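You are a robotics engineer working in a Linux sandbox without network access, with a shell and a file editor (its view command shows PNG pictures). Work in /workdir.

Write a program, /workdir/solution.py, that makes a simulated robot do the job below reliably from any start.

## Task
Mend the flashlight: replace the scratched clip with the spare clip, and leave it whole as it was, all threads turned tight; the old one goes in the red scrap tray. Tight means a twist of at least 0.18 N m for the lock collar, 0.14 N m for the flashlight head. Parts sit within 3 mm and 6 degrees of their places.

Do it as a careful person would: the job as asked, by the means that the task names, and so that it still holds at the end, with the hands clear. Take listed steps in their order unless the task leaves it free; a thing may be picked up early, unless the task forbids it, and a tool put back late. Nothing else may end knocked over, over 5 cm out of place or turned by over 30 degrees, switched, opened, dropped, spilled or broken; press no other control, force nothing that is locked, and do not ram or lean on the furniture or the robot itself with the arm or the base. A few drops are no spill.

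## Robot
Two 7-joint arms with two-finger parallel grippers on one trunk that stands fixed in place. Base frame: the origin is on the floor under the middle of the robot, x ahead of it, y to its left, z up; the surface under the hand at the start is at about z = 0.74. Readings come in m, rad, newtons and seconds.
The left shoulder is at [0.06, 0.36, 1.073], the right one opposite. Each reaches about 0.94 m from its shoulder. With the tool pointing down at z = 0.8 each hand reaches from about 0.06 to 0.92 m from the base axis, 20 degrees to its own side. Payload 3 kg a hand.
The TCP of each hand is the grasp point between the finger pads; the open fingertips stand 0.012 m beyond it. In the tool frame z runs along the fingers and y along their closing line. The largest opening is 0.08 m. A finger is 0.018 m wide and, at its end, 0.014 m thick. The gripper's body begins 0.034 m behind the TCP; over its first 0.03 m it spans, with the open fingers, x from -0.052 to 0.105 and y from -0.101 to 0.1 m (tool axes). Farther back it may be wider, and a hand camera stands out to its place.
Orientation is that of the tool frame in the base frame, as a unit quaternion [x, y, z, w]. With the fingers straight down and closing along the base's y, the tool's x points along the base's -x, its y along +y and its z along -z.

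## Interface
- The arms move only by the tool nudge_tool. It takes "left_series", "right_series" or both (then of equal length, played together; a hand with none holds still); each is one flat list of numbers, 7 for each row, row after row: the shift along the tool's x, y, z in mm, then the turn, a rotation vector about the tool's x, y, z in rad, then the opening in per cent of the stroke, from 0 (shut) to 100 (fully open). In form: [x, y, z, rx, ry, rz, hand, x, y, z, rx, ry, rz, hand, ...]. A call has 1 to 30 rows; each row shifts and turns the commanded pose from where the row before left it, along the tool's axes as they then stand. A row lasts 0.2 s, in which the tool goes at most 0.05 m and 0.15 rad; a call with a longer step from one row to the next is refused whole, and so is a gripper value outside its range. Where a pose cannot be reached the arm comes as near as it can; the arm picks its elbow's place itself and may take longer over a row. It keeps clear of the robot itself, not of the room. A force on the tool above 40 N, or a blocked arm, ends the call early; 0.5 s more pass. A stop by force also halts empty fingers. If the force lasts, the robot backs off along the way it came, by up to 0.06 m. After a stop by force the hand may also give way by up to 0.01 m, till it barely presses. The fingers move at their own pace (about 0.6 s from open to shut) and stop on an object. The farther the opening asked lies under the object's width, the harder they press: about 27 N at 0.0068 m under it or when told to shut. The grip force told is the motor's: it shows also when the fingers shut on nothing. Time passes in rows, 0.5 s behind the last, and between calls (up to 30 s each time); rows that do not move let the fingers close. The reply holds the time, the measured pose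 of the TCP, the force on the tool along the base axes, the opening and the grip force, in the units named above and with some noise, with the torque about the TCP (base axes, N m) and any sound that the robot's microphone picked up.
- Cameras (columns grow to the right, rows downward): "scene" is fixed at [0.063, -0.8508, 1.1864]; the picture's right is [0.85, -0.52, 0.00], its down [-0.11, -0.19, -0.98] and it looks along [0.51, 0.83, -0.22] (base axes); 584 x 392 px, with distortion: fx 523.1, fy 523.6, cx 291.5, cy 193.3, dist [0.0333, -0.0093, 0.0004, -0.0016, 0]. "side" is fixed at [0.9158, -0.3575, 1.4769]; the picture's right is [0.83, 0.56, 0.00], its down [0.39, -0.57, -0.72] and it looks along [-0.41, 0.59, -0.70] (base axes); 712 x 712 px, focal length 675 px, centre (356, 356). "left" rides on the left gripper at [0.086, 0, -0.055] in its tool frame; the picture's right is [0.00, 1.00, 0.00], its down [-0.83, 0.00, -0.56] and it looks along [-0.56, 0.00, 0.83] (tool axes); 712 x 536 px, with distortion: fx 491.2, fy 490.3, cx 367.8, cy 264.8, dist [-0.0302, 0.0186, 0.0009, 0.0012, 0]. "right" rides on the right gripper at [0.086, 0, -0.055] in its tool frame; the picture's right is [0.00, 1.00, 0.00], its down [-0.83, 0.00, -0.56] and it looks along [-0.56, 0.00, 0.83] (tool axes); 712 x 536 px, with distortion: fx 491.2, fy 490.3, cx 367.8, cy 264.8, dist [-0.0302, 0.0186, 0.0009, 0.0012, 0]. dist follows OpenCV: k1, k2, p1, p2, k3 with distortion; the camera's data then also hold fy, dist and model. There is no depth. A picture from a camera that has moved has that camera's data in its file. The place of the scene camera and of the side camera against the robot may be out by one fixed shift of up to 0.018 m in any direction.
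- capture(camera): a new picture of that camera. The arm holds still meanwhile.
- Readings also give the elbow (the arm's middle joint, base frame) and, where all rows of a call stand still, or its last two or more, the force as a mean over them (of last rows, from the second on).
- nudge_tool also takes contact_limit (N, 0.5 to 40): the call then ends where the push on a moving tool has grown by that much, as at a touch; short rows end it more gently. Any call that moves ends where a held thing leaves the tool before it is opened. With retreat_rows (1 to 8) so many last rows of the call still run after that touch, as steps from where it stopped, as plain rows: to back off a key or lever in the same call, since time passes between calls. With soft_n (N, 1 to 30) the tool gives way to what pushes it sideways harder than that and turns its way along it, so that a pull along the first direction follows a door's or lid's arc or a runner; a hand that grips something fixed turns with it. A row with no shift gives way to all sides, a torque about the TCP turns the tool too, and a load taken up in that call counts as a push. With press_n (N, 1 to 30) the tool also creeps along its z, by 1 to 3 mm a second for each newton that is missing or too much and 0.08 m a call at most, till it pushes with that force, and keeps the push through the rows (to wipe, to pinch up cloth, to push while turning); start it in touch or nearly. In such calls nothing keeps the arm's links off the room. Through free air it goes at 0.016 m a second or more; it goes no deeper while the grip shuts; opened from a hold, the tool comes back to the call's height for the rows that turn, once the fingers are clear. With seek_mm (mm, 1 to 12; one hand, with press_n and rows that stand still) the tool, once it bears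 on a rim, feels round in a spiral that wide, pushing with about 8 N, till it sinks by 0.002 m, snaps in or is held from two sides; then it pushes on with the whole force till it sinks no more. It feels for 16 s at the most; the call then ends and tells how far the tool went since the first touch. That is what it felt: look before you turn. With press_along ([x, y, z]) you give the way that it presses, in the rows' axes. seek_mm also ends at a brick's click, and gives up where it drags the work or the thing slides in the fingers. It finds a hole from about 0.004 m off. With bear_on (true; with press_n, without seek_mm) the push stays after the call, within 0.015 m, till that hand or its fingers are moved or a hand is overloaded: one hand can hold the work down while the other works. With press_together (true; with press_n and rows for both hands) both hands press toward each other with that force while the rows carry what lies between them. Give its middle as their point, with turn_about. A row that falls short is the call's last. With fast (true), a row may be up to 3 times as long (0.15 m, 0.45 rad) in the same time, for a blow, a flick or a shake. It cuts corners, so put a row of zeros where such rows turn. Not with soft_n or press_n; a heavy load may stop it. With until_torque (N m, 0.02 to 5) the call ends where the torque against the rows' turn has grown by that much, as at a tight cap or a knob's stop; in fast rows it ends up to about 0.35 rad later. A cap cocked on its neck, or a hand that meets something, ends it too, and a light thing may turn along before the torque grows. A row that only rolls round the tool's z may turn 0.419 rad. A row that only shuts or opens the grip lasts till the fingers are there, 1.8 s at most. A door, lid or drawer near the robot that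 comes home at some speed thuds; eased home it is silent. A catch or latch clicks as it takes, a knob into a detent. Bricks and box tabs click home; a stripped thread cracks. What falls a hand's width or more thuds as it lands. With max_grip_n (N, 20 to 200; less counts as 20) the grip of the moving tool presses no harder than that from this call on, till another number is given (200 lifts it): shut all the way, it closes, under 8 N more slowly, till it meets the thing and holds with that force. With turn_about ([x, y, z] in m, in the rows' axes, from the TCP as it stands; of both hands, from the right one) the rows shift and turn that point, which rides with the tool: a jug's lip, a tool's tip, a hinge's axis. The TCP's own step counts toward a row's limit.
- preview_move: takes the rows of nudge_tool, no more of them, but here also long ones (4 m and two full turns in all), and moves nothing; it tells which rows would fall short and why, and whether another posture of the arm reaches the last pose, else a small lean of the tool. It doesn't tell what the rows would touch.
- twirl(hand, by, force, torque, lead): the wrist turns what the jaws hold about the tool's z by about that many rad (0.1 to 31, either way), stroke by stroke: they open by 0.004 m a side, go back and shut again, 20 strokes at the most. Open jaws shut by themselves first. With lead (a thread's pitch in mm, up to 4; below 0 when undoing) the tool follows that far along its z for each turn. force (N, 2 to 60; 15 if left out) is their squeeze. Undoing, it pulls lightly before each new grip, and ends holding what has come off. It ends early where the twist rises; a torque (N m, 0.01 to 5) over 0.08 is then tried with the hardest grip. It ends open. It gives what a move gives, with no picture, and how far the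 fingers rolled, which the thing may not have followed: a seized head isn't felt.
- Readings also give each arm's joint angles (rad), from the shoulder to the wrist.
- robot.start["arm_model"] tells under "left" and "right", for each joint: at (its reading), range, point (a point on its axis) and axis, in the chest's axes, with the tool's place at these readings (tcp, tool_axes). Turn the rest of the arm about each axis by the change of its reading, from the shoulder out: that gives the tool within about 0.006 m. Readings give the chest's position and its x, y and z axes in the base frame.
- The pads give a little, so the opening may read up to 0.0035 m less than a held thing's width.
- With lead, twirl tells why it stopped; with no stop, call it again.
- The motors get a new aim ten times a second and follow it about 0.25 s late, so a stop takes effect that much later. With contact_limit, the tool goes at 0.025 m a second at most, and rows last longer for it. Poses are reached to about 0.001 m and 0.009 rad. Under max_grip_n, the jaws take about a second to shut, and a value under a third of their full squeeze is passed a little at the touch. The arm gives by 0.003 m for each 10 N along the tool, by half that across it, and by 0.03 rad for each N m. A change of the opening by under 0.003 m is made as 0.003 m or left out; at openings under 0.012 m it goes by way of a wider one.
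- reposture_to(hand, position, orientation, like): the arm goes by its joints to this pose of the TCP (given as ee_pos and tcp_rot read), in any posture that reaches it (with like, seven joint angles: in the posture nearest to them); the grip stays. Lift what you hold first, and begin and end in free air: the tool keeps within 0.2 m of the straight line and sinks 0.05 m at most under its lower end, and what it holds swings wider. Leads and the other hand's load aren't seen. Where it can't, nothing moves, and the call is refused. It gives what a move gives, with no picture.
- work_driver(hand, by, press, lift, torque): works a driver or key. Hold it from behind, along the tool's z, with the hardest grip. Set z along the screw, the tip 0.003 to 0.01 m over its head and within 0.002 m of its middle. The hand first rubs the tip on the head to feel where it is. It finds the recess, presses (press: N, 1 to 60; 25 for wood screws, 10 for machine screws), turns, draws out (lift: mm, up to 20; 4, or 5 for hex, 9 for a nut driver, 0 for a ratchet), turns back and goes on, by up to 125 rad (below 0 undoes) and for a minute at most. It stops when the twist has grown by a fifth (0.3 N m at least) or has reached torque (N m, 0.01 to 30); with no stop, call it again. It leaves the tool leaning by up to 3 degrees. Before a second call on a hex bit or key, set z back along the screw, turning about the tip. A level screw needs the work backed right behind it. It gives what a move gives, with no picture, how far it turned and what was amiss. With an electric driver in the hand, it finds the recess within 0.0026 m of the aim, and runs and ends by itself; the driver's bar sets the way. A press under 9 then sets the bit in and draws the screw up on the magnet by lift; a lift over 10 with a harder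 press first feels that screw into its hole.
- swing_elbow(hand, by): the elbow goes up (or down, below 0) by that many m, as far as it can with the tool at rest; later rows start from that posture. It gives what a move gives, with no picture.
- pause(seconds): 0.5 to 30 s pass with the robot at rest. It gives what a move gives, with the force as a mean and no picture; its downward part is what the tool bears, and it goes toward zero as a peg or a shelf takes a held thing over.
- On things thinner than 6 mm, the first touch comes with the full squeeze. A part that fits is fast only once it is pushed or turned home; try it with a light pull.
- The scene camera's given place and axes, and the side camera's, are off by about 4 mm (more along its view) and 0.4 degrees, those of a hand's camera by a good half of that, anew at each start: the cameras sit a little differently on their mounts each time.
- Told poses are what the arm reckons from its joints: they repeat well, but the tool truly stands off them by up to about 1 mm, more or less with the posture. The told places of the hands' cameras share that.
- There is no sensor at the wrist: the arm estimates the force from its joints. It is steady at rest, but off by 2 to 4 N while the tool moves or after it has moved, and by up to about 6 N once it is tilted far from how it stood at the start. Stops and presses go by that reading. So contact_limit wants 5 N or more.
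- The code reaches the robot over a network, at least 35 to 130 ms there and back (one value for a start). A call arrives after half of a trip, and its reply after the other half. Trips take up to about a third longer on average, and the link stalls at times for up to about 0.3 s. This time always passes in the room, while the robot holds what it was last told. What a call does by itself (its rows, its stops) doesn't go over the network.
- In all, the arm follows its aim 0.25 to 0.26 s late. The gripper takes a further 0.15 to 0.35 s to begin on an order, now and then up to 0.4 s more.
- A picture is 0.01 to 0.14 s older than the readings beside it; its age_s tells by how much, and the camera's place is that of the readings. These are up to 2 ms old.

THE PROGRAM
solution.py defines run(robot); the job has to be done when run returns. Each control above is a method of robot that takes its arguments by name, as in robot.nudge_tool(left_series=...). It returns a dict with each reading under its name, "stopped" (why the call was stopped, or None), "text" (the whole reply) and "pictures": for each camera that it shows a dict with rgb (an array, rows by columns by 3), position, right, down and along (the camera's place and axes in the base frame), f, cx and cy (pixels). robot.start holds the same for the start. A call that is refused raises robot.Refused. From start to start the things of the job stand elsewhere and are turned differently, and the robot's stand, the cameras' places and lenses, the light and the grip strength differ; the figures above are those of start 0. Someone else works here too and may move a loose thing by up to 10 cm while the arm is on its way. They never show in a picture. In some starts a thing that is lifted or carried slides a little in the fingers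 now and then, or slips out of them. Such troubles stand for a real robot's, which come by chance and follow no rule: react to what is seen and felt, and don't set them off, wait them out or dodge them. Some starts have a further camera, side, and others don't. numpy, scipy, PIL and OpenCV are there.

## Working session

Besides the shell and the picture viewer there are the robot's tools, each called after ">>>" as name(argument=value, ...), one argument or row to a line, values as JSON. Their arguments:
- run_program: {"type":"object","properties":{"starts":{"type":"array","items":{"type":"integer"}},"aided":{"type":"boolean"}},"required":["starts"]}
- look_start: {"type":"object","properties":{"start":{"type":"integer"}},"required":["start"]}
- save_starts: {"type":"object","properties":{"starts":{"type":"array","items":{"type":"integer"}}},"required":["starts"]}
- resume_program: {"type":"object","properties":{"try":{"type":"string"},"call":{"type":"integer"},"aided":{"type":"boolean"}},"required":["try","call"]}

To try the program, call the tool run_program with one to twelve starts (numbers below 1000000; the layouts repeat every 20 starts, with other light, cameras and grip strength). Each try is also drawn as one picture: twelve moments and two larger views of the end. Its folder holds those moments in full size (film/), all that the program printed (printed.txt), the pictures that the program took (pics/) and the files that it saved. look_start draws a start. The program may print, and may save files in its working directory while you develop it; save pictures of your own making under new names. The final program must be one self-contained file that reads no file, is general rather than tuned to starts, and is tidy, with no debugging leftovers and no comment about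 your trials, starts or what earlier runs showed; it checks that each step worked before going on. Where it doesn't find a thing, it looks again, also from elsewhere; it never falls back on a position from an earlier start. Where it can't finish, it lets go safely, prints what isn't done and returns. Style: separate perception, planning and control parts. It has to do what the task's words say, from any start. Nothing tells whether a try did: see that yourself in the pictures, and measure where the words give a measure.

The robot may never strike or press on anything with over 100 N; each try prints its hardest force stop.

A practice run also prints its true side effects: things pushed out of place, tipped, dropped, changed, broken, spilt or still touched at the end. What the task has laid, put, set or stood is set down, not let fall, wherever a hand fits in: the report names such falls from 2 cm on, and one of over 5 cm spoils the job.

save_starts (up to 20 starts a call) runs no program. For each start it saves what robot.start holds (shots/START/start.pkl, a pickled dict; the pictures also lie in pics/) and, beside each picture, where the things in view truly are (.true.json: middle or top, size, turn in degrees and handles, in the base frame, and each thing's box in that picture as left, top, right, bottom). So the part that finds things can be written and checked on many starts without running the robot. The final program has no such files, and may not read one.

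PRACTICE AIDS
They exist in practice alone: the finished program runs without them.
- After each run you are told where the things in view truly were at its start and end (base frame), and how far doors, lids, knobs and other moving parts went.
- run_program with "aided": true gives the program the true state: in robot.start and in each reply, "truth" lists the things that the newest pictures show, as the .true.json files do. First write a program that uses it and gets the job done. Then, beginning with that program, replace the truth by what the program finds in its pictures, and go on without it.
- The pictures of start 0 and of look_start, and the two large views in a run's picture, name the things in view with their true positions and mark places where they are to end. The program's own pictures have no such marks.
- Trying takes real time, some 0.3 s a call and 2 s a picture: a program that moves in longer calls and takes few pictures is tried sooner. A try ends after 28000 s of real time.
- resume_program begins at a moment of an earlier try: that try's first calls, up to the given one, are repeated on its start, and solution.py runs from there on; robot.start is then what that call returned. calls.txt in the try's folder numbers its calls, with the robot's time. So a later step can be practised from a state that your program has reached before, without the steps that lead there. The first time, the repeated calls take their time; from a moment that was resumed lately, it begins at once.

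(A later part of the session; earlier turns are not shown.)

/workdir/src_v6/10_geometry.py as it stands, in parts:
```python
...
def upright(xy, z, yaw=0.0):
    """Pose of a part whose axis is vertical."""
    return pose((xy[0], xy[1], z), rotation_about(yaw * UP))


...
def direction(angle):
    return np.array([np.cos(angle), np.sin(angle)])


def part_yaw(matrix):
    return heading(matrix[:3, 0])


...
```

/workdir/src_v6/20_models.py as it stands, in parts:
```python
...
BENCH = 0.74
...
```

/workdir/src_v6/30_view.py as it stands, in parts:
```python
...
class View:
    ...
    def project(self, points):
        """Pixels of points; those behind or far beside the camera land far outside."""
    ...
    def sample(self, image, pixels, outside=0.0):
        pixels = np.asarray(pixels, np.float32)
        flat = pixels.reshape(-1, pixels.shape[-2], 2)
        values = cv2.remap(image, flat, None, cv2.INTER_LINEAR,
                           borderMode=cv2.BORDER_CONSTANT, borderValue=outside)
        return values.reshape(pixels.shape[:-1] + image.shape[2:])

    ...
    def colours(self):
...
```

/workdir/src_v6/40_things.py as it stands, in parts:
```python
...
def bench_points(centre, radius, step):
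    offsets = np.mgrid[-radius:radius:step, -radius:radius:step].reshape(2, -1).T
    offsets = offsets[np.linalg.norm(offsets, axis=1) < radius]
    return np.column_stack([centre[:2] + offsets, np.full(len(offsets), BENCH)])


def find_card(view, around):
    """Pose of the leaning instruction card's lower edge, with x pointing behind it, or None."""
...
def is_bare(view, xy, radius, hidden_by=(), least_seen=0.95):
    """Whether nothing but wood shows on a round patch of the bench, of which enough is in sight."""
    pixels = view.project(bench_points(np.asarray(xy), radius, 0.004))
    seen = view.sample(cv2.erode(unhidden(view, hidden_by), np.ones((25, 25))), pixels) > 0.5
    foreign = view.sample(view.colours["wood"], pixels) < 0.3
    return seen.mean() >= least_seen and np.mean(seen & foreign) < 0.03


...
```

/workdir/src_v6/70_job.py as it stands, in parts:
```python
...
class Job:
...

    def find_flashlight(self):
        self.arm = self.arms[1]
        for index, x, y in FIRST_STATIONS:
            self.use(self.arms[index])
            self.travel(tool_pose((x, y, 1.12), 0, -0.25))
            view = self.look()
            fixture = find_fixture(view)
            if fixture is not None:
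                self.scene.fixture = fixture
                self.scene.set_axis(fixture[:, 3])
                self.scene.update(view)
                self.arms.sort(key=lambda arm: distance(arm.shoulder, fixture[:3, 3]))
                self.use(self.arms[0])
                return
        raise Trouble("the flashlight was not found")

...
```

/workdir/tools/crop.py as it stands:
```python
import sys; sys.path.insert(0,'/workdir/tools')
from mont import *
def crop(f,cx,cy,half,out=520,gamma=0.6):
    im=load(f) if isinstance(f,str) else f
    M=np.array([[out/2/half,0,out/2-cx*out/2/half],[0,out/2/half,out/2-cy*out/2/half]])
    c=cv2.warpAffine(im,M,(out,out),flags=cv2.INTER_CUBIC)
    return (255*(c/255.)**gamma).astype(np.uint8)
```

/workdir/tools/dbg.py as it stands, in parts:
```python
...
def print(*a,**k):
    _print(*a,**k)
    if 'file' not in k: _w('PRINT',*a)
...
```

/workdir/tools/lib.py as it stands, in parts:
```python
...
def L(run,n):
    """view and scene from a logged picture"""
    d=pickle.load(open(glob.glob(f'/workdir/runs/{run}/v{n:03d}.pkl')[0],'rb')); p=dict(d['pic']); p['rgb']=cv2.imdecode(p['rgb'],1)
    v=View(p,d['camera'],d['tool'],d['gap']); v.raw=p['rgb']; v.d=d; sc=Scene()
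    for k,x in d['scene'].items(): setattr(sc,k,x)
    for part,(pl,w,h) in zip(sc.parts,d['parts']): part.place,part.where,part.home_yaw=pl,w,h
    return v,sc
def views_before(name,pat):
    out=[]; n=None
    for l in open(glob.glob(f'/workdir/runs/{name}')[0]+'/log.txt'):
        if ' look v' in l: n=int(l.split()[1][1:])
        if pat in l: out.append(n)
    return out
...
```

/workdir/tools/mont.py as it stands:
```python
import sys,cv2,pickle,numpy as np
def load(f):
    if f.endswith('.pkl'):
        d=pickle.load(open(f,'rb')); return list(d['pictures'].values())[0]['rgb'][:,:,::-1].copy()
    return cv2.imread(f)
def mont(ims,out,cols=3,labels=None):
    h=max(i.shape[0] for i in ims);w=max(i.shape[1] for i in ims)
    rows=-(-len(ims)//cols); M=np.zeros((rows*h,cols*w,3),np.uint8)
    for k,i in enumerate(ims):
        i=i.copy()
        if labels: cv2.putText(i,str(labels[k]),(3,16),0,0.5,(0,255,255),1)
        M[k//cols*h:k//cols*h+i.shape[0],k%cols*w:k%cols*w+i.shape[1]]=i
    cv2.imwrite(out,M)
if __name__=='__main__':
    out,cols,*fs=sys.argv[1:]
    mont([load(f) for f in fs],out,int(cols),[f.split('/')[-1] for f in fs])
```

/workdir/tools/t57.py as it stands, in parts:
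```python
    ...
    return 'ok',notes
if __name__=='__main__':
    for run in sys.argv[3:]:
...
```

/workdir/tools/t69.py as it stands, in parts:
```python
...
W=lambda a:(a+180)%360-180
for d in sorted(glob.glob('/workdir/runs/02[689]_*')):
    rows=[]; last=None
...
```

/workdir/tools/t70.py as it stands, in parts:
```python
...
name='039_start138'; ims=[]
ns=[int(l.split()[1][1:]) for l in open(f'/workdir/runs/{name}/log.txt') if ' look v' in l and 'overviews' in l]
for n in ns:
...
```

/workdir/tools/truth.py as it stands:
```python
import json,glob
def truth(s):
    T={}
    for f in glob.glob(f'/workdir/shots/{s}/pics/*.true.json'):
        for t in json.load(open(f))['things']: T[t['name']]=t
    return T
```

View /workdir/view/a.png

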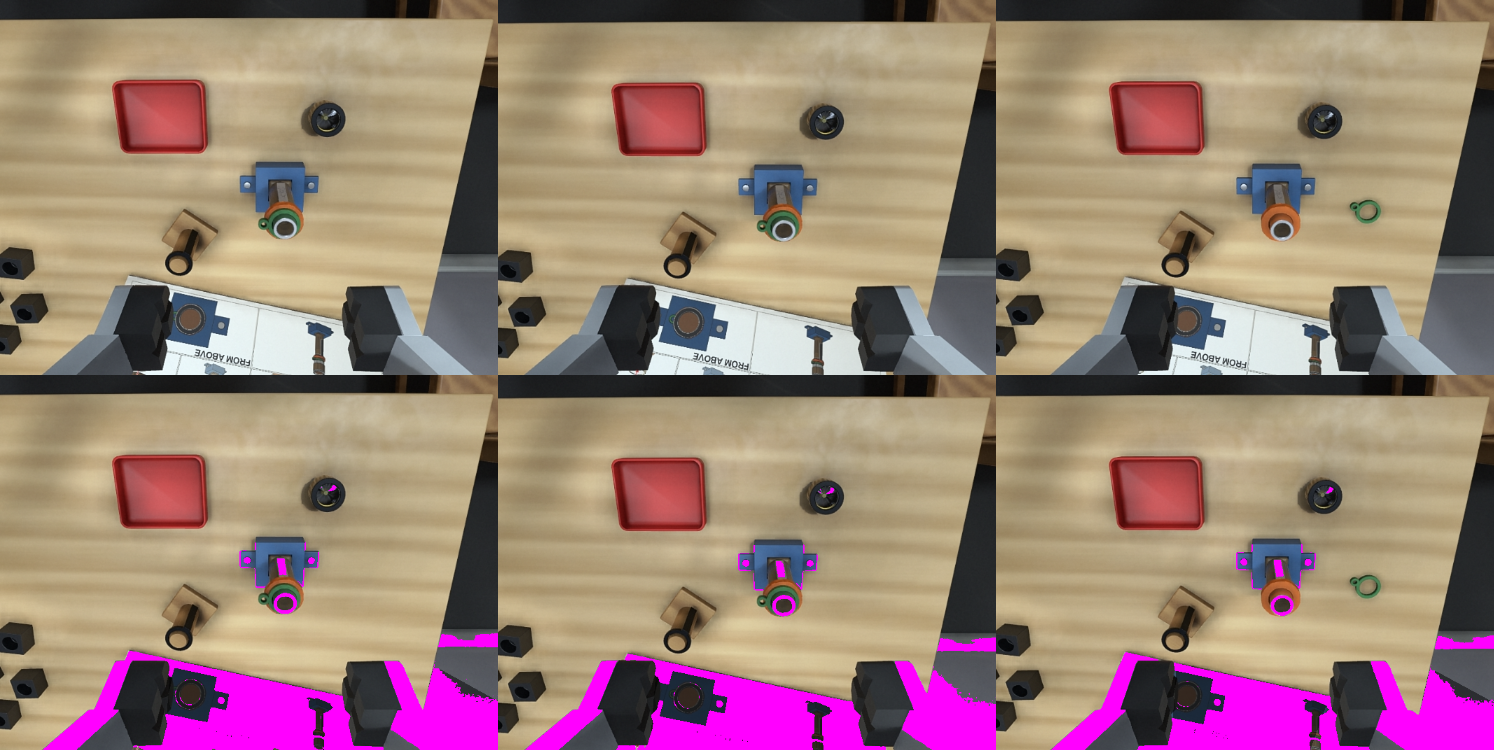

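```bash
cd /workdir/tools && cat > t71.py <<'EOF'
from lib import *
import os
from multiprocessing import Pool
def new_card(view, around):
    points = bench_points(around, 0.4, 0.005)
    white = view.sample(view.paper * view.colours["white"], view.project(points))
    wood_in_front = view.sample(view.colours["wood"], view.project(points - (0.02, 0, 0)))
    points = points[(white > 0.5) & (wood_in_front > 0.5) & (points[:, 0] > around[0]), :2]
    edges = []
    for yaw in np.radians(np.arange(-45, 46, 2)):
        depths = np.sort((points - around[:2]) @ direction(yaw))
        counts = np.searchsorted(depths, depths + 0.015) - np.arange(len(depths))
        edges += [(counts.max(), yaw, depths[counts.argmax()])] if len(depths) else []
    count, yaw, front = max(edges, default=(0, 0, 0))
    return upright(around[:2] + front * direction(yaw), BENCH, yaw) if count > 45 else None
def one(d):
    name=os.path.basename(d)
    ns=[int(l.split()[1][1:]) for l in open(d+'/log.txt') if ' look v' in l and ('overviews' in l or 'find_flashlight' in l)]
    out=[]; fx=L(name,ns[-1])[1].fixture
    if fx is None: return name,None
    for n in ns[:16]:
        v,sc=L(name,n); row=[]
        for f in (find_card,new_card):
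            c=f(v,fx[:3,3]); row+=[np.nan]*2 if c is None else [(c[:2,3]-fx[:2,3])@c[:2,0]*1000,np.degrees(part_yaw(c))]
        out.append(row)
    return name,np.array(out)
if __name__=='__main__':
    ds=sorted(glob.glob('/workdir/runs/02[689]_*')+glob.glob('/workdir/runs/03[69]_*'))
    for name,A in Pool(2).map(one,ds):
        if A is None: continue
        f=lambda c:'-' if np.isnan(c).all() else '%.0f..%.0f'%(np.nanmin(c),np.nanmax(c))
        print(name[4:].replace('start',''),'old',f(A[:,0]),f(A[:,1]),int(np.isfinite(A[:,0]).sum()),'| new',f(A[:,2]),f(A[:,3]),int(np.isfinite(A[:,2]).sum()))
EOF
time python t71.py
```

```text
33 old 207..216 1..3 11 | new 211..217 1..1 11
34 old 141..144 1..1 11 | new 140..146 1..1 11
35 old 183..199 -11..-7 13 | new 197..201 -11..-11 13
36 old 154..158 -13..-11 16 | new 156..158 -13..-13 16
37 old 173..195 7..15 11 | new 194..197 5..7 11
38 old 187..207 -15..-1 16 | new 206..209 -15..-15 16
39 old 201..202 11..11 16 | new 199..204 11..13 16
41 old 143..146 -7..-7 15 | new 143..145 -7..-7 15
42 old 182..184 -19..-19 13 | new 181..185 -19..-19 13
43 old 141..144 -5..-3 13 | new 144..145 -5..-5 13
44 old 158..160 5..5 11 | new 158..160 5..5 11
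45 old 223..228 3..3 11 | new 224..229 3..5 11
58 old -39..209 -45..-1 11 | new 207..210 -15..-15 11
59 old 200..205 11..11 12 | new 198..208 11..13 12
60 old 106..115 -1..1 11 | new 106..115 -1..1 11
61 old 144..147 -7..-7 12 | new 145..147 -7..-7 12
62 old 181..181 -19..-19 11 | new 180..181 -19..-19 11
63 old 137..143 -5..-3 13 | new 139..145 -5..-3 13
64 old 157..160 5..5 11 | new 156..160 5..5 11
65 old 222..230 3..5 11 | new 224..234 3..3 11
66 old 166..166 1..1 11 | new 165..166 1..1 11
67 old 201..209 -1..1 11 | new 205..208 1..1 11
68 old 190..198 19..21 11 | new 193..202 19..21 11
69 old 154..156 5..5 11 | new 154..156 5..7 11
59 old 200..205 11..11 13 | new 201..208 11..11 13
70 old 129..134 7..7 11 | new 130..134 5..7 11
71 old 143..145 -1..1 11 | new 142..144 -1..1 11
72 old 211..212 19..19 11 | new 212..213 19..19 11
73 old 210..218 1..3 11 | new 213..218 1..1 11
74 old 136..141 1..1 11 | new 137..141 1..1 11
75 old 182..197 -11..-1 11 | new 197..200 -11..-11 11
76 old 152..159 -13..-11 11 | new 155..158 -13..-13 11
77 old 195..199 7..7 11 | new 195..200 5..7 11
78 old 187..210 -15..-1 11 | new 209..211 -15..-15 11
79 old 198..202 9..11 11 | new 199..201 11..11 11
84 old 134..160 5..15 11 | new 158..160 5..5 11
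112 old 210..211 19..19 16 | new 211..213 19..19 16
113 old 196..215 1..7 16 | new 212..214 1..3 16
117 old 176..196 5..15 16 | new 194..200 5..7 16
122 old 181..183 -19..-19 16 | new 181..183 -19..-19 16
138 old -46..211 -45..-1 14 | new 207..213 -15..-15 14
real	0m23.421s
user	0m28.605s
sys	0m3.514s
```

```bash
cd /workdir; ls; cat tools/t71.py; grep -n "def find_card" -A70 src/40_things.py
```

```text
__pycache__
pics
runs
shots
solution.py
src
src_v1
src_v2
src_v3
src_v4
src_v5
src_v6
start0
tools
view
from lib import *
import os
from multiprocessing import Pool
def new_card(view, around):
    points = bench_points(around, 0.4, 0.005)
    white = view.sample(view.paper * view.colours["white"], view.project(points))
    wood_in_front = view.sample(view.colours["wood"], view.project(points - (0.02, 0, 0)))
    points = points[(white > 0.5) & (wood_in_front > 0.5) & (points[:, 0] > around[0]), :2]
    edges = []
    for yaw in np.radians(np.arange(-45, 46, 2)):
        depths = np.sort((points - around[:2]) @ direction(yaw))
        counts = np.searchsorted(depths, depths + 0.015) - np.arange(len(depths))
        edges += [(counts.max(), yaw, depths[counts.argmax()])] if len(depths) else []
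    count, yaw, front = max(edges, default=(0, 0, 0))
    return upright(around[:2] + front * direction(yaw), BENCH, yaw) if count > 45 else None
def one(d):
    name=os.path.basename(d)
    ns=[int(l.split()[1][1:]) for l in open(d+'/log.txt') if ' look v' in l and ('overviews' in l or 'find_flashlight' in l)]
    out=[]; fx=L(name,ns[-1])[1].fixture
    if fx is None: return name,None
    for n in ns[:16]:
        v,sc=L(name,n); row=[]
        for f in (find_card,new_card):
            c=f(v,fx[:3,3]); row+=[np.nan]*2 if c is None else [(c[:2,3]-fx[:2,3])@c[:2,0]*1000,np.degrees(part_yaw(c))]
        out.append(row)
    return name,np.array(out)
if __name__=='__main__':
    ds=sorted(glob.glob('/workdir/runs/02[689]_*')+glob.glob('/workdir/runs/03[69]_*'))
    for name,A in Pool(2).map(one,ds):
        if A is None: continue
        f=lambda c:'-' if np.isnan(c).all() else '%.0f..%.0f'%(np.nanmin(c),np.nanmax(c))
        print(name[4:].replace('start',''),'old',f(A[:,0]),f(A[:,1]),int(np.isfinite(A[:,0]).sum()),'| new',f(A[:,2]),f(A[:,3]),int(np.isfinite(A[:,2]).sum()))
151:def find_card(view, around):
152-    """Pose of the leaning instruction card's lower edge, with x pointing behind it, or None."""
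153-    points = bench_points(around, 0.4, 0.005)
154-    white = view.sample(view.paper * view.colours["white"], view.project(points))
155-    points = points[(white > 0.5) & (points[:, 0] > around[0]), :2]
156-    if len(points) < 200:
157-        return None
158-    edges = []
159-    for yaw in np.radians(np.arange(-45, 46, 2)):
160-        depths = (points - around[:2]) @ direction(yaw)
161-        front = np.percentile(depths, 0.5)
162-        edges.append((np.sum(depths < front + 0.015), yaw, front))
163-    _, yaw, front = max(edges)
164-    return upright(around[:2] + front * direction(yaw), BENCH, yaw)
165-
166-
167-def is_bare(view, xy, radius, hidden_by=(), least_seen=0.95):
168-    """Whether nothing but wood shows on a round patch of the bench, of which enough is in sight."""
169-    pixels = view.project(bench_points(np.asarray(xy), radius, 0.004))
170-    seen = view.sample(cv2.erode(unhidden(view, hidden_by), np.ones((25, 25))), pixels) > 0.5
171-    foreign = view.sample(view.colours["wood"], pixels) < 0.3
172-    return seen.mean() >= least_seen and np.mean(seen & foreign) < 0.03
173-
174-
175-def best_heading(views, shape, guesses, hidden_by):
176-    """The heading, near one of the guessed poses, that suits a shape best; and its support."""
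177-    results = []
178-    for guess in guesses:
179-        def place(numbers, guess=guess):
180-            return moved(guess, (0, 0, 0, 0, 0, 0.2 * numbers[0]))
181-
182-        numbers, support = adjust([(view, shape, place, hidden_by) for view in views], 1, 12)
183-        results.append((part_yaw(place(numbers)), support))
184-    return max(results, key=lambda result: result[1])
185-
186-
187-def fit_grasp(view, shapes, grasp):
188-    """The tool's pose in the frame of a held part, and its support.
189-
190-    The part may have sunk between the pads, and swung about the line that joins them.
191-    """
192-    spread = np.array([0.0007, 0.0004, 0.002, 0.01, 0.06, 0.03])
193-    pads = view.tool @ pose((0, 0, 0.008))
194-    down = pads[:3, :3].T @ -UP
195-    best, most = grasp, 0.0
196-    for sunk, swing in SLIDES:
197-        def place(numbers, start=np.r_[sunk * down, 0, swing, 0]):
198-            return pads @ moved(np.eye(4), start + numbers * spread) @ inverse(pads) @ view.tool @ inverse(grasp)
199-
200-        numbers, support = adjust([(view, shape, place, ()) for shape in shapes], 6, 12)
201-        if support > most + 0.03:
202-            best, most = inverse(place(numbers)) @ view.tool, support
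203-        if most > 0.9:
204-            break
205-    return best, most
206-
207-
208-def went_along(before, after, points, hidden_by):
209-    """Whether surface points moved with the camera between two pictures, rather than standing still."""
210-    mask = cv2.erode(unhidden(before, hidden_by), np.ones((9, 9)))
211-    carried, standing = before.project(points), after.project(points)
212-    seen = np.minimum(before.sample(mask, carried), before.sample(mask, standing)) > 0.5
213-    colours = before.sample(before.rgb, carried)
214-    changes = [np.abs(after.sample(after.rgb, pixels) - colours)[seen].sum() for pixels in (carried, standing)]
215-    return changes[0] < changes[1]
216-
217-
218-def calibrate(views, fixture, crown, crown_pose):
219-    """How a hand's camera sits on its mount, from pictures of the flashlight taken all round.
220-
221-    crown is the shape uppermost on the barrel. Returns the change to the mount, the poses of the
```

```bash
cd /workdir; diff -rq src src_v6; wc -l solution.py src/*.py; cat tools/build.sh; ls runs | tail -5
```

```text
  1996 solution.py
   129 src/10_geometry.py
   145 src/20_models.py
   207 src/30_view.py
   244 src/40_things.py
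   231 src/45_scene.py
   337 src/50_plan.py
   107 src/60_arm.py
   584 src/70_job.py
  3980 total
#!/bin/bash
# build.sh [extra files...] : concatenates src into solution.py
cd /workdir; python3 - "$@" <<'P'
import glob,sys
open('solution.py','w').write('\n\n\n'.join(open(f).read().strip('\n') for f in sorted(glob.glob('src/[1-9]*.py'))+sys.argv[1:])+'\n')
P
python3 -m py_compile solution.py && wc -l solution.py
038_start143
038_start144
038_start145
038_start146
039_start138
```

```bash
cd /workdir; cat src/40_things.py | sed -n 1,150p; grep -n "find_card\|\.card" src/*.py
```

```text
# ======================================================================================
# Perception: finding the things
# ======================================================================================

ON_A_PLANE = np.array([0.005, 0.005, 0.0, 0.0, 0.0, 0.1])
ANY_WAY = np.array([0.004, 0.004, 0.004, 0.15, 0.15, 0.15])
GOOD_FIT = 0.55
SLIDES = [(sunk, swing) for swing in (0, 0.15, -0.15) for sunk in (0, 0.003, 0.006)]


def turned(rest, count, span=2 * np.pi):
    """A resting pose turned to evenly spaced headings."""
    return [upright((0, 0), 0, yaw) @ rest for yaw in np.arange(count) * span / count]


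def unhidden(view, hidden_by):
    """Mask of the pixels that neither the fingers nor the given (shape, pose) pairs cover."""
    mask = view.open_view
    for shape, where in hidden_by:
        mask = mask * (1 - paint(view, apply(where, shape.faces), 0, mask.shape, 1))
    return mask


def silhouette(view, shape, where, margin):
    """Mask of a shape in a window round it, and the window's corner."""
    faces = apply(where, shape.faces)
    pixels = view.project(faces).reshape(-1, 2)
    corner = np.floor(pixels.min(0)).astype(int) - margin
    window = np.minimum(np.ceil(pixels.max(0)).astype(int) + margin - corner, view.size)
    return paint(view, faces, corner, window[::-1], 1), corner


def cut_out(image, corner, shape):
    shift = np.float32([[1, 0, -corner[0]], [0, 1, -corner[1]]])
    return cv2.warpAffine(image, shift, shape[::-1], flags=cv2.INTER_NEAREST)


def match(view, evidence, shape, where, search):
    """Slide a shape over the picture by up to search metres: its best pose and score (up to 1)."""
    middle = apply(where, shape.points.mean(0))
    scale = view.scale(middle)
    rim, search = int(0.003 * scale) + 2, int(search * scale) + 2
    body, corner = silhouette(view, shape, where, rim)
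    if body.sum() < 20:
        return where, 0.0
    halo = cv2.dilate(body, np.ones((2 * rim + 1,) * 2)) - body
    template = (body / body.sum() - halo / max(halo.sum(), 1)).astype(np.float32)
    window = cut_out(evidence, corner - search, tuple(np.add(body.shape, 2 * search)))
    _, score, _, best = cv2.minMaxLoc(cv2.matchTemplate(window, template, cv2.TM_CCORR))
    pixel = view.project(middle)
    shift = view.on_plane(pixel + best - search, middle[2]) - view.on_plane(pixel, middle[2])
    return shifted(where, shift), score


def candidates(view, shape, rests, hidden_by=(), expected=None):
    """For each patch of a shape's colour, the resting pose that explains it best; the best first.

    Patches can run together, so the pose where the thing is expected is tried as well.
    """
    evidence = (view.colours[shape.colour] - 0.5) * unhidden(view, hidden_by)
    _, _, stats, centres = cv2.connectedComponentsWithStats((evidence > 0).astype(np.uint8))
    size = np.ptp(shape.points, axis=0).max()
    found = [] if expected is None else [match(view, evidence, shape, expected, 0.008)]
    for (_, _, width, height, area), centre in zip(stats[1:], centres[1:]):
        if area < 40:
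            continue
        middles = [apply(rest, shape.points.mean(0)) for rest in rests]
        guesses = [shifted(rest, view.on_plane(centre, middle[2]) - middle)
                   for rest, middle in zip(rests, middles)]
        if not 0.15 < area / max(silhouette(view, shape, guesses[0], 1)[0].sum(), 1) < 5:
            continue
        search = max(size / 3, max(width, height) / view.scale(guesses[0][:3, 3]) - size / 2)
        where, score = max((match(view, evidence, shape, guess, min(search, 0.05)) for guess in guesses),
                           key=lambda result: result[1])
        foot = view.project([(*where[:2, 3], BENCH)])
        if view.sample(view.paper, foot)[0] < 0.5:
            found.append((where, score))
    return sorted((result for result in found if result[1] > 0.25), key=lambda result: -result[1])


def sightings_of(view, shape, rests, hidden_by=(), expected=None, least_score=0.0, cores=()):
    """Poses of what looks like a shape in one of the given resting poses; the best first.

    cores are shapes that stand in its hole.
    """
    for guess, score in candidates(view, shape, rests, hidden_by, expected)[:5]:
        reach = np.clip(0.003 * view.scale(guess[:3, 3]), 6, 14)
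        covers = [*hidden_by, *((core, guess) for core in cores)]
        where, support = fit_pose([view], [shape], guess, ON_A_PLANE, covers, reach)
        if score > least_score and support > GOOD_FIT:
            yield where


def crossing(views, points):
    """Where the sight lines from two cameras through two points come nearest, and how near."""
    eyes = np.array([view.camera[:3, 3] for view in views])
    rays = np.subtract(points, eyes)
    shares = np.linalg.lstsq(rays.T * (1, -1), eyes[1] - eyes[0], rcond=None)[0]
    ends = eyes + shares[:, None] * rays
    return ends.mean(0), distance(*ends)


def locate(views, part, near):
    """From two pictures: the pose of a part that lies any way up near a point, and its support."""
    guesses = []
    for rotation, shape in part.rests:
        evidence = [(view.colours[shape.colour] - 0.5) * view.open_view for view in views]
        middle = shape.points.mean(0)
        for rest in turned(pose(rotation=rotation), 1 if part.is_round and rotation[2, 2] ** 2 > 0.5 else 24):
            guess = shifted(rest, near - apply(rest, middle))
            found, scores = zip(*(match(view, image, shape, guess, 0.035) for view, image in zip(views, evidence)))
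            point, miss = crossing(views, [apply(where, middle) for where in found])
            guesses.append((sum(scores) - 30 * miss, shifted(guess, point - near)))
    best = [guess for _, guess in sorted(guesses, key=lambda guess: -guess[0])[:12]]
    for guess in best[:6]:
        lying = raised(guess, BENCH - part.underside(guess))
        best.append(fit_pose(views, part.details, lying, ON_A_PLANE, reach=20)[0])
    return max((fit_pose(views, part.details, guess, ANY_WAY) for guess in best), key=lambda fit: fit[1])


def lies_in_tray(view, tray, hidden_by):
    """Whether something that is not red lies in the tray."""
    pixels = view.project(apply(tray, box(range(-50, 51), range(-40, 41), (14,))).reshape(101, 81, 3))
    seen = view.sample(cv2.erode(unhidden(view, hidden_by), np.ones((7, 7))), pixels) > 0.5
    redness = view.sample(view.tones[0].astype(np.float32), pixels)[seen]
    return seen.any() and np.sum(redness < 0.5 * np.median(redness)) > 200


def has_wooden_core(view, where, height):
    """Tells the spare clip, which shows the peg in its middle, from the top with its reflector."""
    core = apply(where, box((-5, 0, 5), (-5, 0, 5), (height / MM,)))
    return view.sample(view.colours["wood"], view.project(core)).mean() > 0.6


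def find_fixture(view):
    """Pose of the blue fixture that has a flashlight standing in it, or None."""
    for guess, _ in candidates(view, FIXTURE, turned(upright((0, 0), BENCH), 12, np.pi))[:3]:
        where, support = fit_pose([view], [FIXTURE], guess, ON_A_PLANE, [(FLASHLIGHT, guess)], reach=8)
        _, crowned = fit_pose([view], [BEZEL], raised(where, 0.123), ON_A_PLANE, reach=8)
        if min(support, crowned) > GOOD_FIT:
            return where
    return None


def bench_points(centre, radius, step):
    offsets = np.mgrid[-radius:radius:step, -radius:radius:step].reshape(2, -1).T
    offsets = offsets[np.linalg.norm(offsets, axis=1) < radius]
    return np.column_stack([centre[:2] + offsets, np.full(len(offsets), BENCH)])


src/40_things.py:151:def find_card(view, around):
src/45_scene.py:41:        self.fixture = self.axis = self.tray = self.peg = self.card = self.overview = None
src/45_scene.py:227:        card = find_card(view, self.fixture[:3, 3])
src/45_scene.py:229:            self.card = card
src/50_plan.py:56:    if scene.card is not None:
src/50_plan.py:57:        leaning = scene.card @ pose(rotation=rotation_about((0, CARD_LEAN, 0))) @ pose((0.05, 0, 0))
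```

```bash
cd /workdir; cat src/45_scene.py
```

```text
# ======================================================================================
# Perception: the state of the bench
# ======================================================================================

FALLING_RANGE = 0.32  # farther from the barrel, a look-alike is somebody else's thing


def resting(shape, rotation, height):
    """Pose in which a turned shape rests on a level surface, centred over the origin."""
    points = shape.faces.reshape(-1, 3) @ rotation.T
    middle = (points.min(0) + points.max(0)) / 2
    return pose((-middle[0], -middle[1], height - points[:, 2].min()), rotation)


class Scene:
    """What is known of the things on the bench."""

    def __init__(self):
        self.top = Part(
            "top", look=BEZEL, body=TOP, details=(BEZEL_RIM, HEAD, TOP),
            rests=[(LEVEL, BEZEL), (ON_ITS_SIDE, COLLAR), (UPSIDE_DOWN, COLLAR_FACE)],
            width=0.040, seat=BENCH + 0.123, tips=0.0207)
        self.lanyard = Part(
            "lanyard ring", look=LANYARD, body=LANYARD, details=(LANYARD,), rests=[(LEVEL, LANYARD)],
            width=0.033, seat=BENCH + 0.117, tips=0.0004,
            yaws=(90, 62, 118, -90, -62, -118))
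        self.grip = Part(
            "grip ring", look=GRIP, body=GRIP, details=(GRIP,), rests=[(LEVEL, GRIP)],
            width=0.042, seat=BENCH + 0.109, tips=0.0)
        self.old = Part(
            "scratched clip", look=OLD_CLIP, body=CLIP, details=(OLD_CLIP, CLIP),
            rests=[(rest, OLD_CLIP) for rest in CLIP_RESTS],
            width=0.034, seat=BENCH + 0.105, tips=-0.0075, yaws=(0, 15, -15), leans=(20, 30))
        self.spare = Part(
            "spare clip", look=SPARE_CLIP, body=CLIP, details=(SPARE_CLIP, CLIP),
            rests=[(rest, SPARE_CLIP) for rest in CLIP_RESTS],
            width=0.034, seat=BENCH + 0.105, tips=-0.006,
            yaws=(0, 15, -15, 30, -30, 180, 160, -160), leans=(0, 6, 12, 18, 25, -12, -25),
            place="peg", where=np.eye(4))
        self.parts = [self.top, self.lanyard, self.grip, self.old, self.spare]
        self.fixture = self.axis = self.tray = self.peg = self.card = self.overview = None

    def stack(self, without=None):
        return [part for part in self.parts if part.place == "flashlight" and part is not without]

    def covers(self, wanted=None):
        """What may hide a thing in a picture, as (shape, pose) pairs."""
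        covers = [(part.body, part.where) for part in self.parts
                  if part is not wanted and part.place in ("hand", "flashlight")]
        return covers + [(BARREL, upright(self.axis, BENCH))]

    def covers_on_barrel(self, part):
        """What stands above a seated part."""
        neck = column((12.2, part.height / MM), (12.2, (NECK_TOP - part.seat) / MM))
        above = [(other.body, other.where) for other in self.stack() if other.seat > part.seat]
        return above + [(Shape(None, neck), part.seated(self.axis))]

    def set_axis(self, xy):
        self.axis = np.array(xy[:2])
        for part in self.stack():
            before = part.seated(self.axis) if part.where is None else part.where
            part.where = upright(self.axis, before[2, 3], part_yaw(before))

    def crown(self):
        """The shape uppermost on the barrel, and its pose."""
        if self.top.place == "flashlight":
            return BEZEL, self.top.where
        return BORE, upright(self.axis, NECK_TOP)

    def summit(self):
        crown, where = self.crown()
        return apply(where, (0, 0, crown.points[:, 2].max()))

    def measure_axis(self, view):
        """The barrel has some play in its socket, so its upper end is measured anew each time."""
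        held = [(part.body, part.where) for part in self.parts if part.place == "hand"]
        crown, guess = self.crown()
        where, support = fit_pose([view], [crown], guess, (0.003, 0.003, 0, 0, 0, 0), held, reach=14)
        if support > GOOD_FIT:
            self.set_axis(where[:, 3])
        return support > GOOD_FIT

    def measure_whole(self, views):
        """From pictures all round the closed flashlight: how high the top is, and where eye and clip point."""
        top, clip = self.top, self.stack()[-1]
        where, crowned = fit_pose(views, [BEZEL], top.where, (0.002, 0.002, 0.003, 0, 0, 0))
        if crowned < GOOD_FIT:
            return False
        self.set_axis(where[:, 3])
        guesses = [upright(self.axis, self.lanyard.seat, yaw) for yaw in np.arange(12) * np.pi / 6]
        eye, support = best_heading(views, EYE, guesses, self.covers_on_barrel(self.lanyard))
        if support < 0.4:
            return False
        guess = upright(self.axis, clip.seat, eye) if clip is self.old else clip.where
        leg, support = best_heading(views, LEG, [guess], self.covers_on_barrel(clip))
        top.where = upright(self.axis, where[2, 3])
        self.lanyard.where = upright(self.axis, self.lanyard.seat, eye)
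        clip.where = upright(self.axis, clip.seat, leg) if support > 0.45 else guess
        return True

    def note_homes(self):
        """The parts are to end the way they sit now."""
        self.lanyard.home_yaw = part_yaw(self.lanyard.where)
        self.old.home_yaw = self.spare.home_yaw = self.grip.home_yaw = part_yaw(self.old.where)
        for part in self.stack():
            part.where = part.seated(self.axis)

    def measure_seated(self, view, part):
        """Measure the uppermost part on the barrel; tells whether it is seen there."""
        if not self.measure_axis(view):
            return False
        if part is self.top:
            return True
        best, most = None, 0.28
        for turn in (0, 0.22, -0.22, 0.44, -0.44):
            where, support = fit_pose([view], part.details, moved(part.where, (0, 0, 0, 0, 0, turn)),
                                      (0.0004, 0.0004, 0.002, 0, 0, 0.1), self.covers_on_barrel(part))
            if support > most + 0.15:
                best, most = where, support
            if most > 0.7 or part.is_round:
                break
        if best is not None:
            is_down = abs(best[2, 3] - part.seat) <= 0.002
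            part.where = upright(best[:, 3], part.seat, part_yaw(best)) if is_down else best
        return best is not None

    def barrel_stayed(self, before, after, held):
        """From pictures before and after a small lift: whether the barrel kept its place."""
        toward = heading(before.camera[:2, 3] - self.axis)
        points = []
        for height in np.arange(BENCH + 0.06, NECK_TOP + 0.003, 0.0005):
            rings = [part for part in self.stack(held) if 0 <= height - part.seat < part.height]
            radius = rings[0].width / 2 if rings else 0.015 if height < self.old.seat else 0.012
            points += [(*(self.axis + radius * direction(toward + turn)), height) for turn in np.arange(-6, 7) / 6]
        covers = [(held.body, held.where)]
        return not went_along(before, after, np.array(points), covers)

    def find_on_bench(self, view, part):
        rests = turned(upright((0, 0), BENCH), 1 if part.is_round else 24)
        expected = upright(part.where[:, 3], BENCH, part_yaw(part.where))
        for where in sightings_of(view, part.look, rests, self.covers(part), expected, 0.42 * (part is self.top)):
            if part is not self.top or not has_wooden_core(view, where, 0.038):
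                part.where = upright(where[:, 3], BENCH, part_yaw(part.where if part.is_round else where))
                return True
        return False

    def find_on_peg(self, view):
        rests = [upright((0, 0), PEG_SEAT)]
        expected = None if self.peg is None else raised(self.peg, PEG_SEAT - BENCH)
        for where in sightings_of(view, SPARE_RING, rests, self.covers(), expected, cores=[PEG_TIP]):
            if has_wooden_core(view, where, 0.007):
                self.peg = upright(where[:, 3], BENCH, 0 if self.peg is None else part_yaw(self.peg))
                self.spare.where = raised(self.peg, PEG_SEAT - BENCH)
                self.measure_leg(view)
                return True
        return False

    def measure_leg(self, view):
        """Which way the spare clip points on its peg; tells whether that is now known exactly.

        The leg is shiny: it stands out well only when seen from the front.
        """
        xy = self.peg[:2, 3]
        facing = heading(xy - view.camera[:2, 3])
        guesses = [upright(xy, PEG_SEAT, facing + turn) for turn in np.radians(range(-70, 71, 20))]
        yaw, support = best_heading([view], SPARE_LEG, guesses, [(PEG_HEAD, guesses[0])])
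        if support > 0.38:
            self.peg, self.spare.where = upright(xy, BENCH, yaw), upright(xy, PEG_SEAT, yaw)
        return support > 0.6 and abs(wrap(yaw - facing)) < 0.6

    def find_part(self, view, part):
        """Look for a loose part anywhere in a picture; tells whether it was found."""
        return self.find_on_peg(view) if part.place == "peg" else self.find_on_bench(view, part)

    def find_on_barrel(self, view, part):
        """Whether a lost part has fallen straight down onto its seat."""
        height = part.seat + (THREAD_LENGTH if part is self.top else 0)
        part.place, part.where = "flashlight", upright(self.axis, height, part_yaw(part.where))
        if not self.measure_seated(view, part):
            part.place = "lost"
        return part.place == "flashlight"

    def suspects(self, view, part):
        """Points on the bench where something looks like a lost part, any way up; the likeliest first."""
        covers = self.covers() + [(other.body, other.where) for other in self.parts
                                  if other.place in ("bench", "tray", "peg")]
        found = []
        for rotation, shape in part.rests:
            rests = turned(resting(part.body, rotation, BENCH), 18)
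            found += [(score, apply(where, shape.points.mean(0)))
                      for where, score in candidates(view, shape, rests, covers)]
        points = []
        for _, point in sorted(found, key=lambda result: -result[0]):
            is_new = all(distance(point, other) > 0.04 for other in points)
            if is_new and distance(point[:2], self.axis) < FALLING_RANGE:
                points.append(point)
        return points

    def find_fallen(self, views, part, near):
        """Whether two pictures show a lost part near a point."""
        where, support = locate(views, part, near)
        lowest = part.underside(where)
        x, y, z = np.abs(apply(inverse(self.fixture) @ where, part.body.points)).T
        in_barrel = (np.hypot(x, y) < 0.009) & (z < NECK_TOP - BENCH - 0.003)
        in_fixture = (np.maximum(x, y) < 0.029) & (z < 0.023)
        if support < GOOD_FIT or lowest < BENCH - 0.005 or np.any(in_barrel | in_fixture):
            return False
        if tilt(where) < 0.1 and lowest < BENCH + 0.002:
            part.place, part.where = "bench", upright(where[:, 3], BENCH, part_yaw(where))
        else:
            part.place, part.where = "astray", where
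        return True

    def find_tray(self, view):
        rests = turned(upright((0, 0), BENCH), 18, np.pi)
        where = next(sightings_of(view, TRAY, rests, self.covers()), None)
        if where is None and self.tray is not None:
            where, support = fit_pose([view], [TRAY], self.tray, ON_A_PLANE, self.covers())
            where = where if support > GOOD_FIT else None
        if where is not None:
            self.tray = where
        return where is not None

    def update(self, view):
        """Take in a picture from high up; returns the loose things that it shows."""
        self.overview = view
        card = find_card(view, self.fixture[:3, 3])
        if card is not None:
            self.card = card
        seen = [part for part in self.parts if part.place in ("peg", "bench") and self.find_part(view, part)]
        return seen + ([TRAY] if self.find_tray(view) else [])
```

```bash
cd /workdir && python3 - <<'P'
s=open('src/40_things.py').read()
a=s.index('def find_card(view, around):'); b=s.index('def is_bare(')
new='''def find_card(view, around):
    """Pose of the leaning instruction card's lower edge, with x pointing behind it, or None.

    Only white that has the bench's wood in front of it counts, since the wall is pale too.
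    """
    points = bench_points(around, 0.4, 0.005)
    white = view.sample(view.paper * view.colours["white"], view.project(points))
    wood_in_front = view.sample(view.colours["wood"], view.project(points - (0.02, 0, 0)))
    points = points[(white > 0.5) & (wood_in_front > 0.5) & (points[:, 0] > around[0]), :2]
    if len(points) == 0:
        return None
    edges = []
    for yaw in np.radians(np.arange(-45, 46, 2)):
        depths = np.sort((points - around[:2]) @ direction(yaw))
        counts = np.searchsorted(depths, depths + 0.015) - np.arange(len(depths))
        edges.append((counts.max(), yaw, depths[counts.argmax()]))
    count, yaw, front = max(edges)
    return upright(around[:2] + front * direction(yaw), BENCH, yaw) if count > 45 else None


'''
open('src/40_things.py','w').write(s[:a]+new+s[b:])
P
tools/build.sh && rm -rf src_v7 && cp -r src src_v7
cd tools && timeout 500 python3 t71.py | head -50
```

```text
2000 solution.py
33 old 211..217 1..1 11 | new 211..217 1..1 11
34 old 140..146 1..1 11 | new 140..146 1..1 11
35 old 197..201 -11..-11 13 | new 197..201 -11..-11 13
36 old 156..158 -13..-13 16 | new 156..158 -13..-13 16
37 old 194..197 5..7 11 | new 194..197 5..7 11
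38 old 206..209 -15..-15 16 | new 206..209 -15..-15 16
39 old 199..204 11..13 16 | new 199..204 11..13 16
41 old 143..145 -7..-7 15 | new 143..145 -7..-7 15
42 old 181..185 -19..-19 13 | new 181..185 -19..-19 13
43 old 144..145 -5..-5 13 | new 144..145 -5..-5 13
44 old 158..160 5..5 11 | new 158..160 5..5 11
45 old 224..229 3..5 11 | new 224..229 3..5 11
58 old 207..210 -15..-15 11 | new 207..210 -15..-15 11
59 old 198..208 11..13 12 | new 198..208 11..13 12
60 old 106..115 -1..1 11 | new 106..115 -1..1 11
61 old 145..147 -7..-7 12 | new 145..147 -7..-7 12
62 old 180..181 -19..-19 11 | new 180..181 -19..-19 11
63 old 139..145 -5..-3 13 | new 139..145 -5..-3 13
64 old 156..160 5..5 11 | new 156..160 5..5 11
65 old 224..234 3..3 11 | new 224..234 3..3 11
66 old 165..166 1..1 11 | new 165..166 1..1 11
67 old 205..208 1..1 11 | new 205..208 1..1 11
68 old 193..202 19..21 11 | new 193..202 19..21 11
69 old 154..156 5..7 11 | new 154..156 5..7 11
59 old 201..208 11..11 13 | new 201..208 11..11 13
70 old 130..134 5..7 11 | new 130..134 5..7 11
71 old 142..144 -1..1 11 | new 142..144 -1..1 11
72 old 212..213 19..19 11 | new 212..213 19..19 11
73 old 213..218 1..1 11 | new 213..218 1..1 11
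74 old 137..141 1..1 11 | new 137..141 1..1 11
75 old 197..200 -11..-11 11 | new 197..200 -11..-11 11
76 old 155..158 -13..-13 11 | new 155..158 -13..-13 11
77 old 195..200 5..7 11 | new 195..200 5..7 11
78 old 209..211 -15..-15 11 | new 209..211 -15..-15 11
79 old 199..201 11..11 11 | new 199..201 11..11 11
84 old 158..160 5..5 11 | new 158..160 5..5 11
112 old 211..213 19..19 16 | new 211..213 19..19 16
113 old 212..214 1..3 16 | new 212..214 1..3 16
117 old 194..200 5..7 16 | new 194..200 5..7 16
122 old 181..183 -19..-19 16 | new 181..183 -19..-19 16
138 old 207..213 -15..-15 14 | new 207..213 -15..-15 14
```

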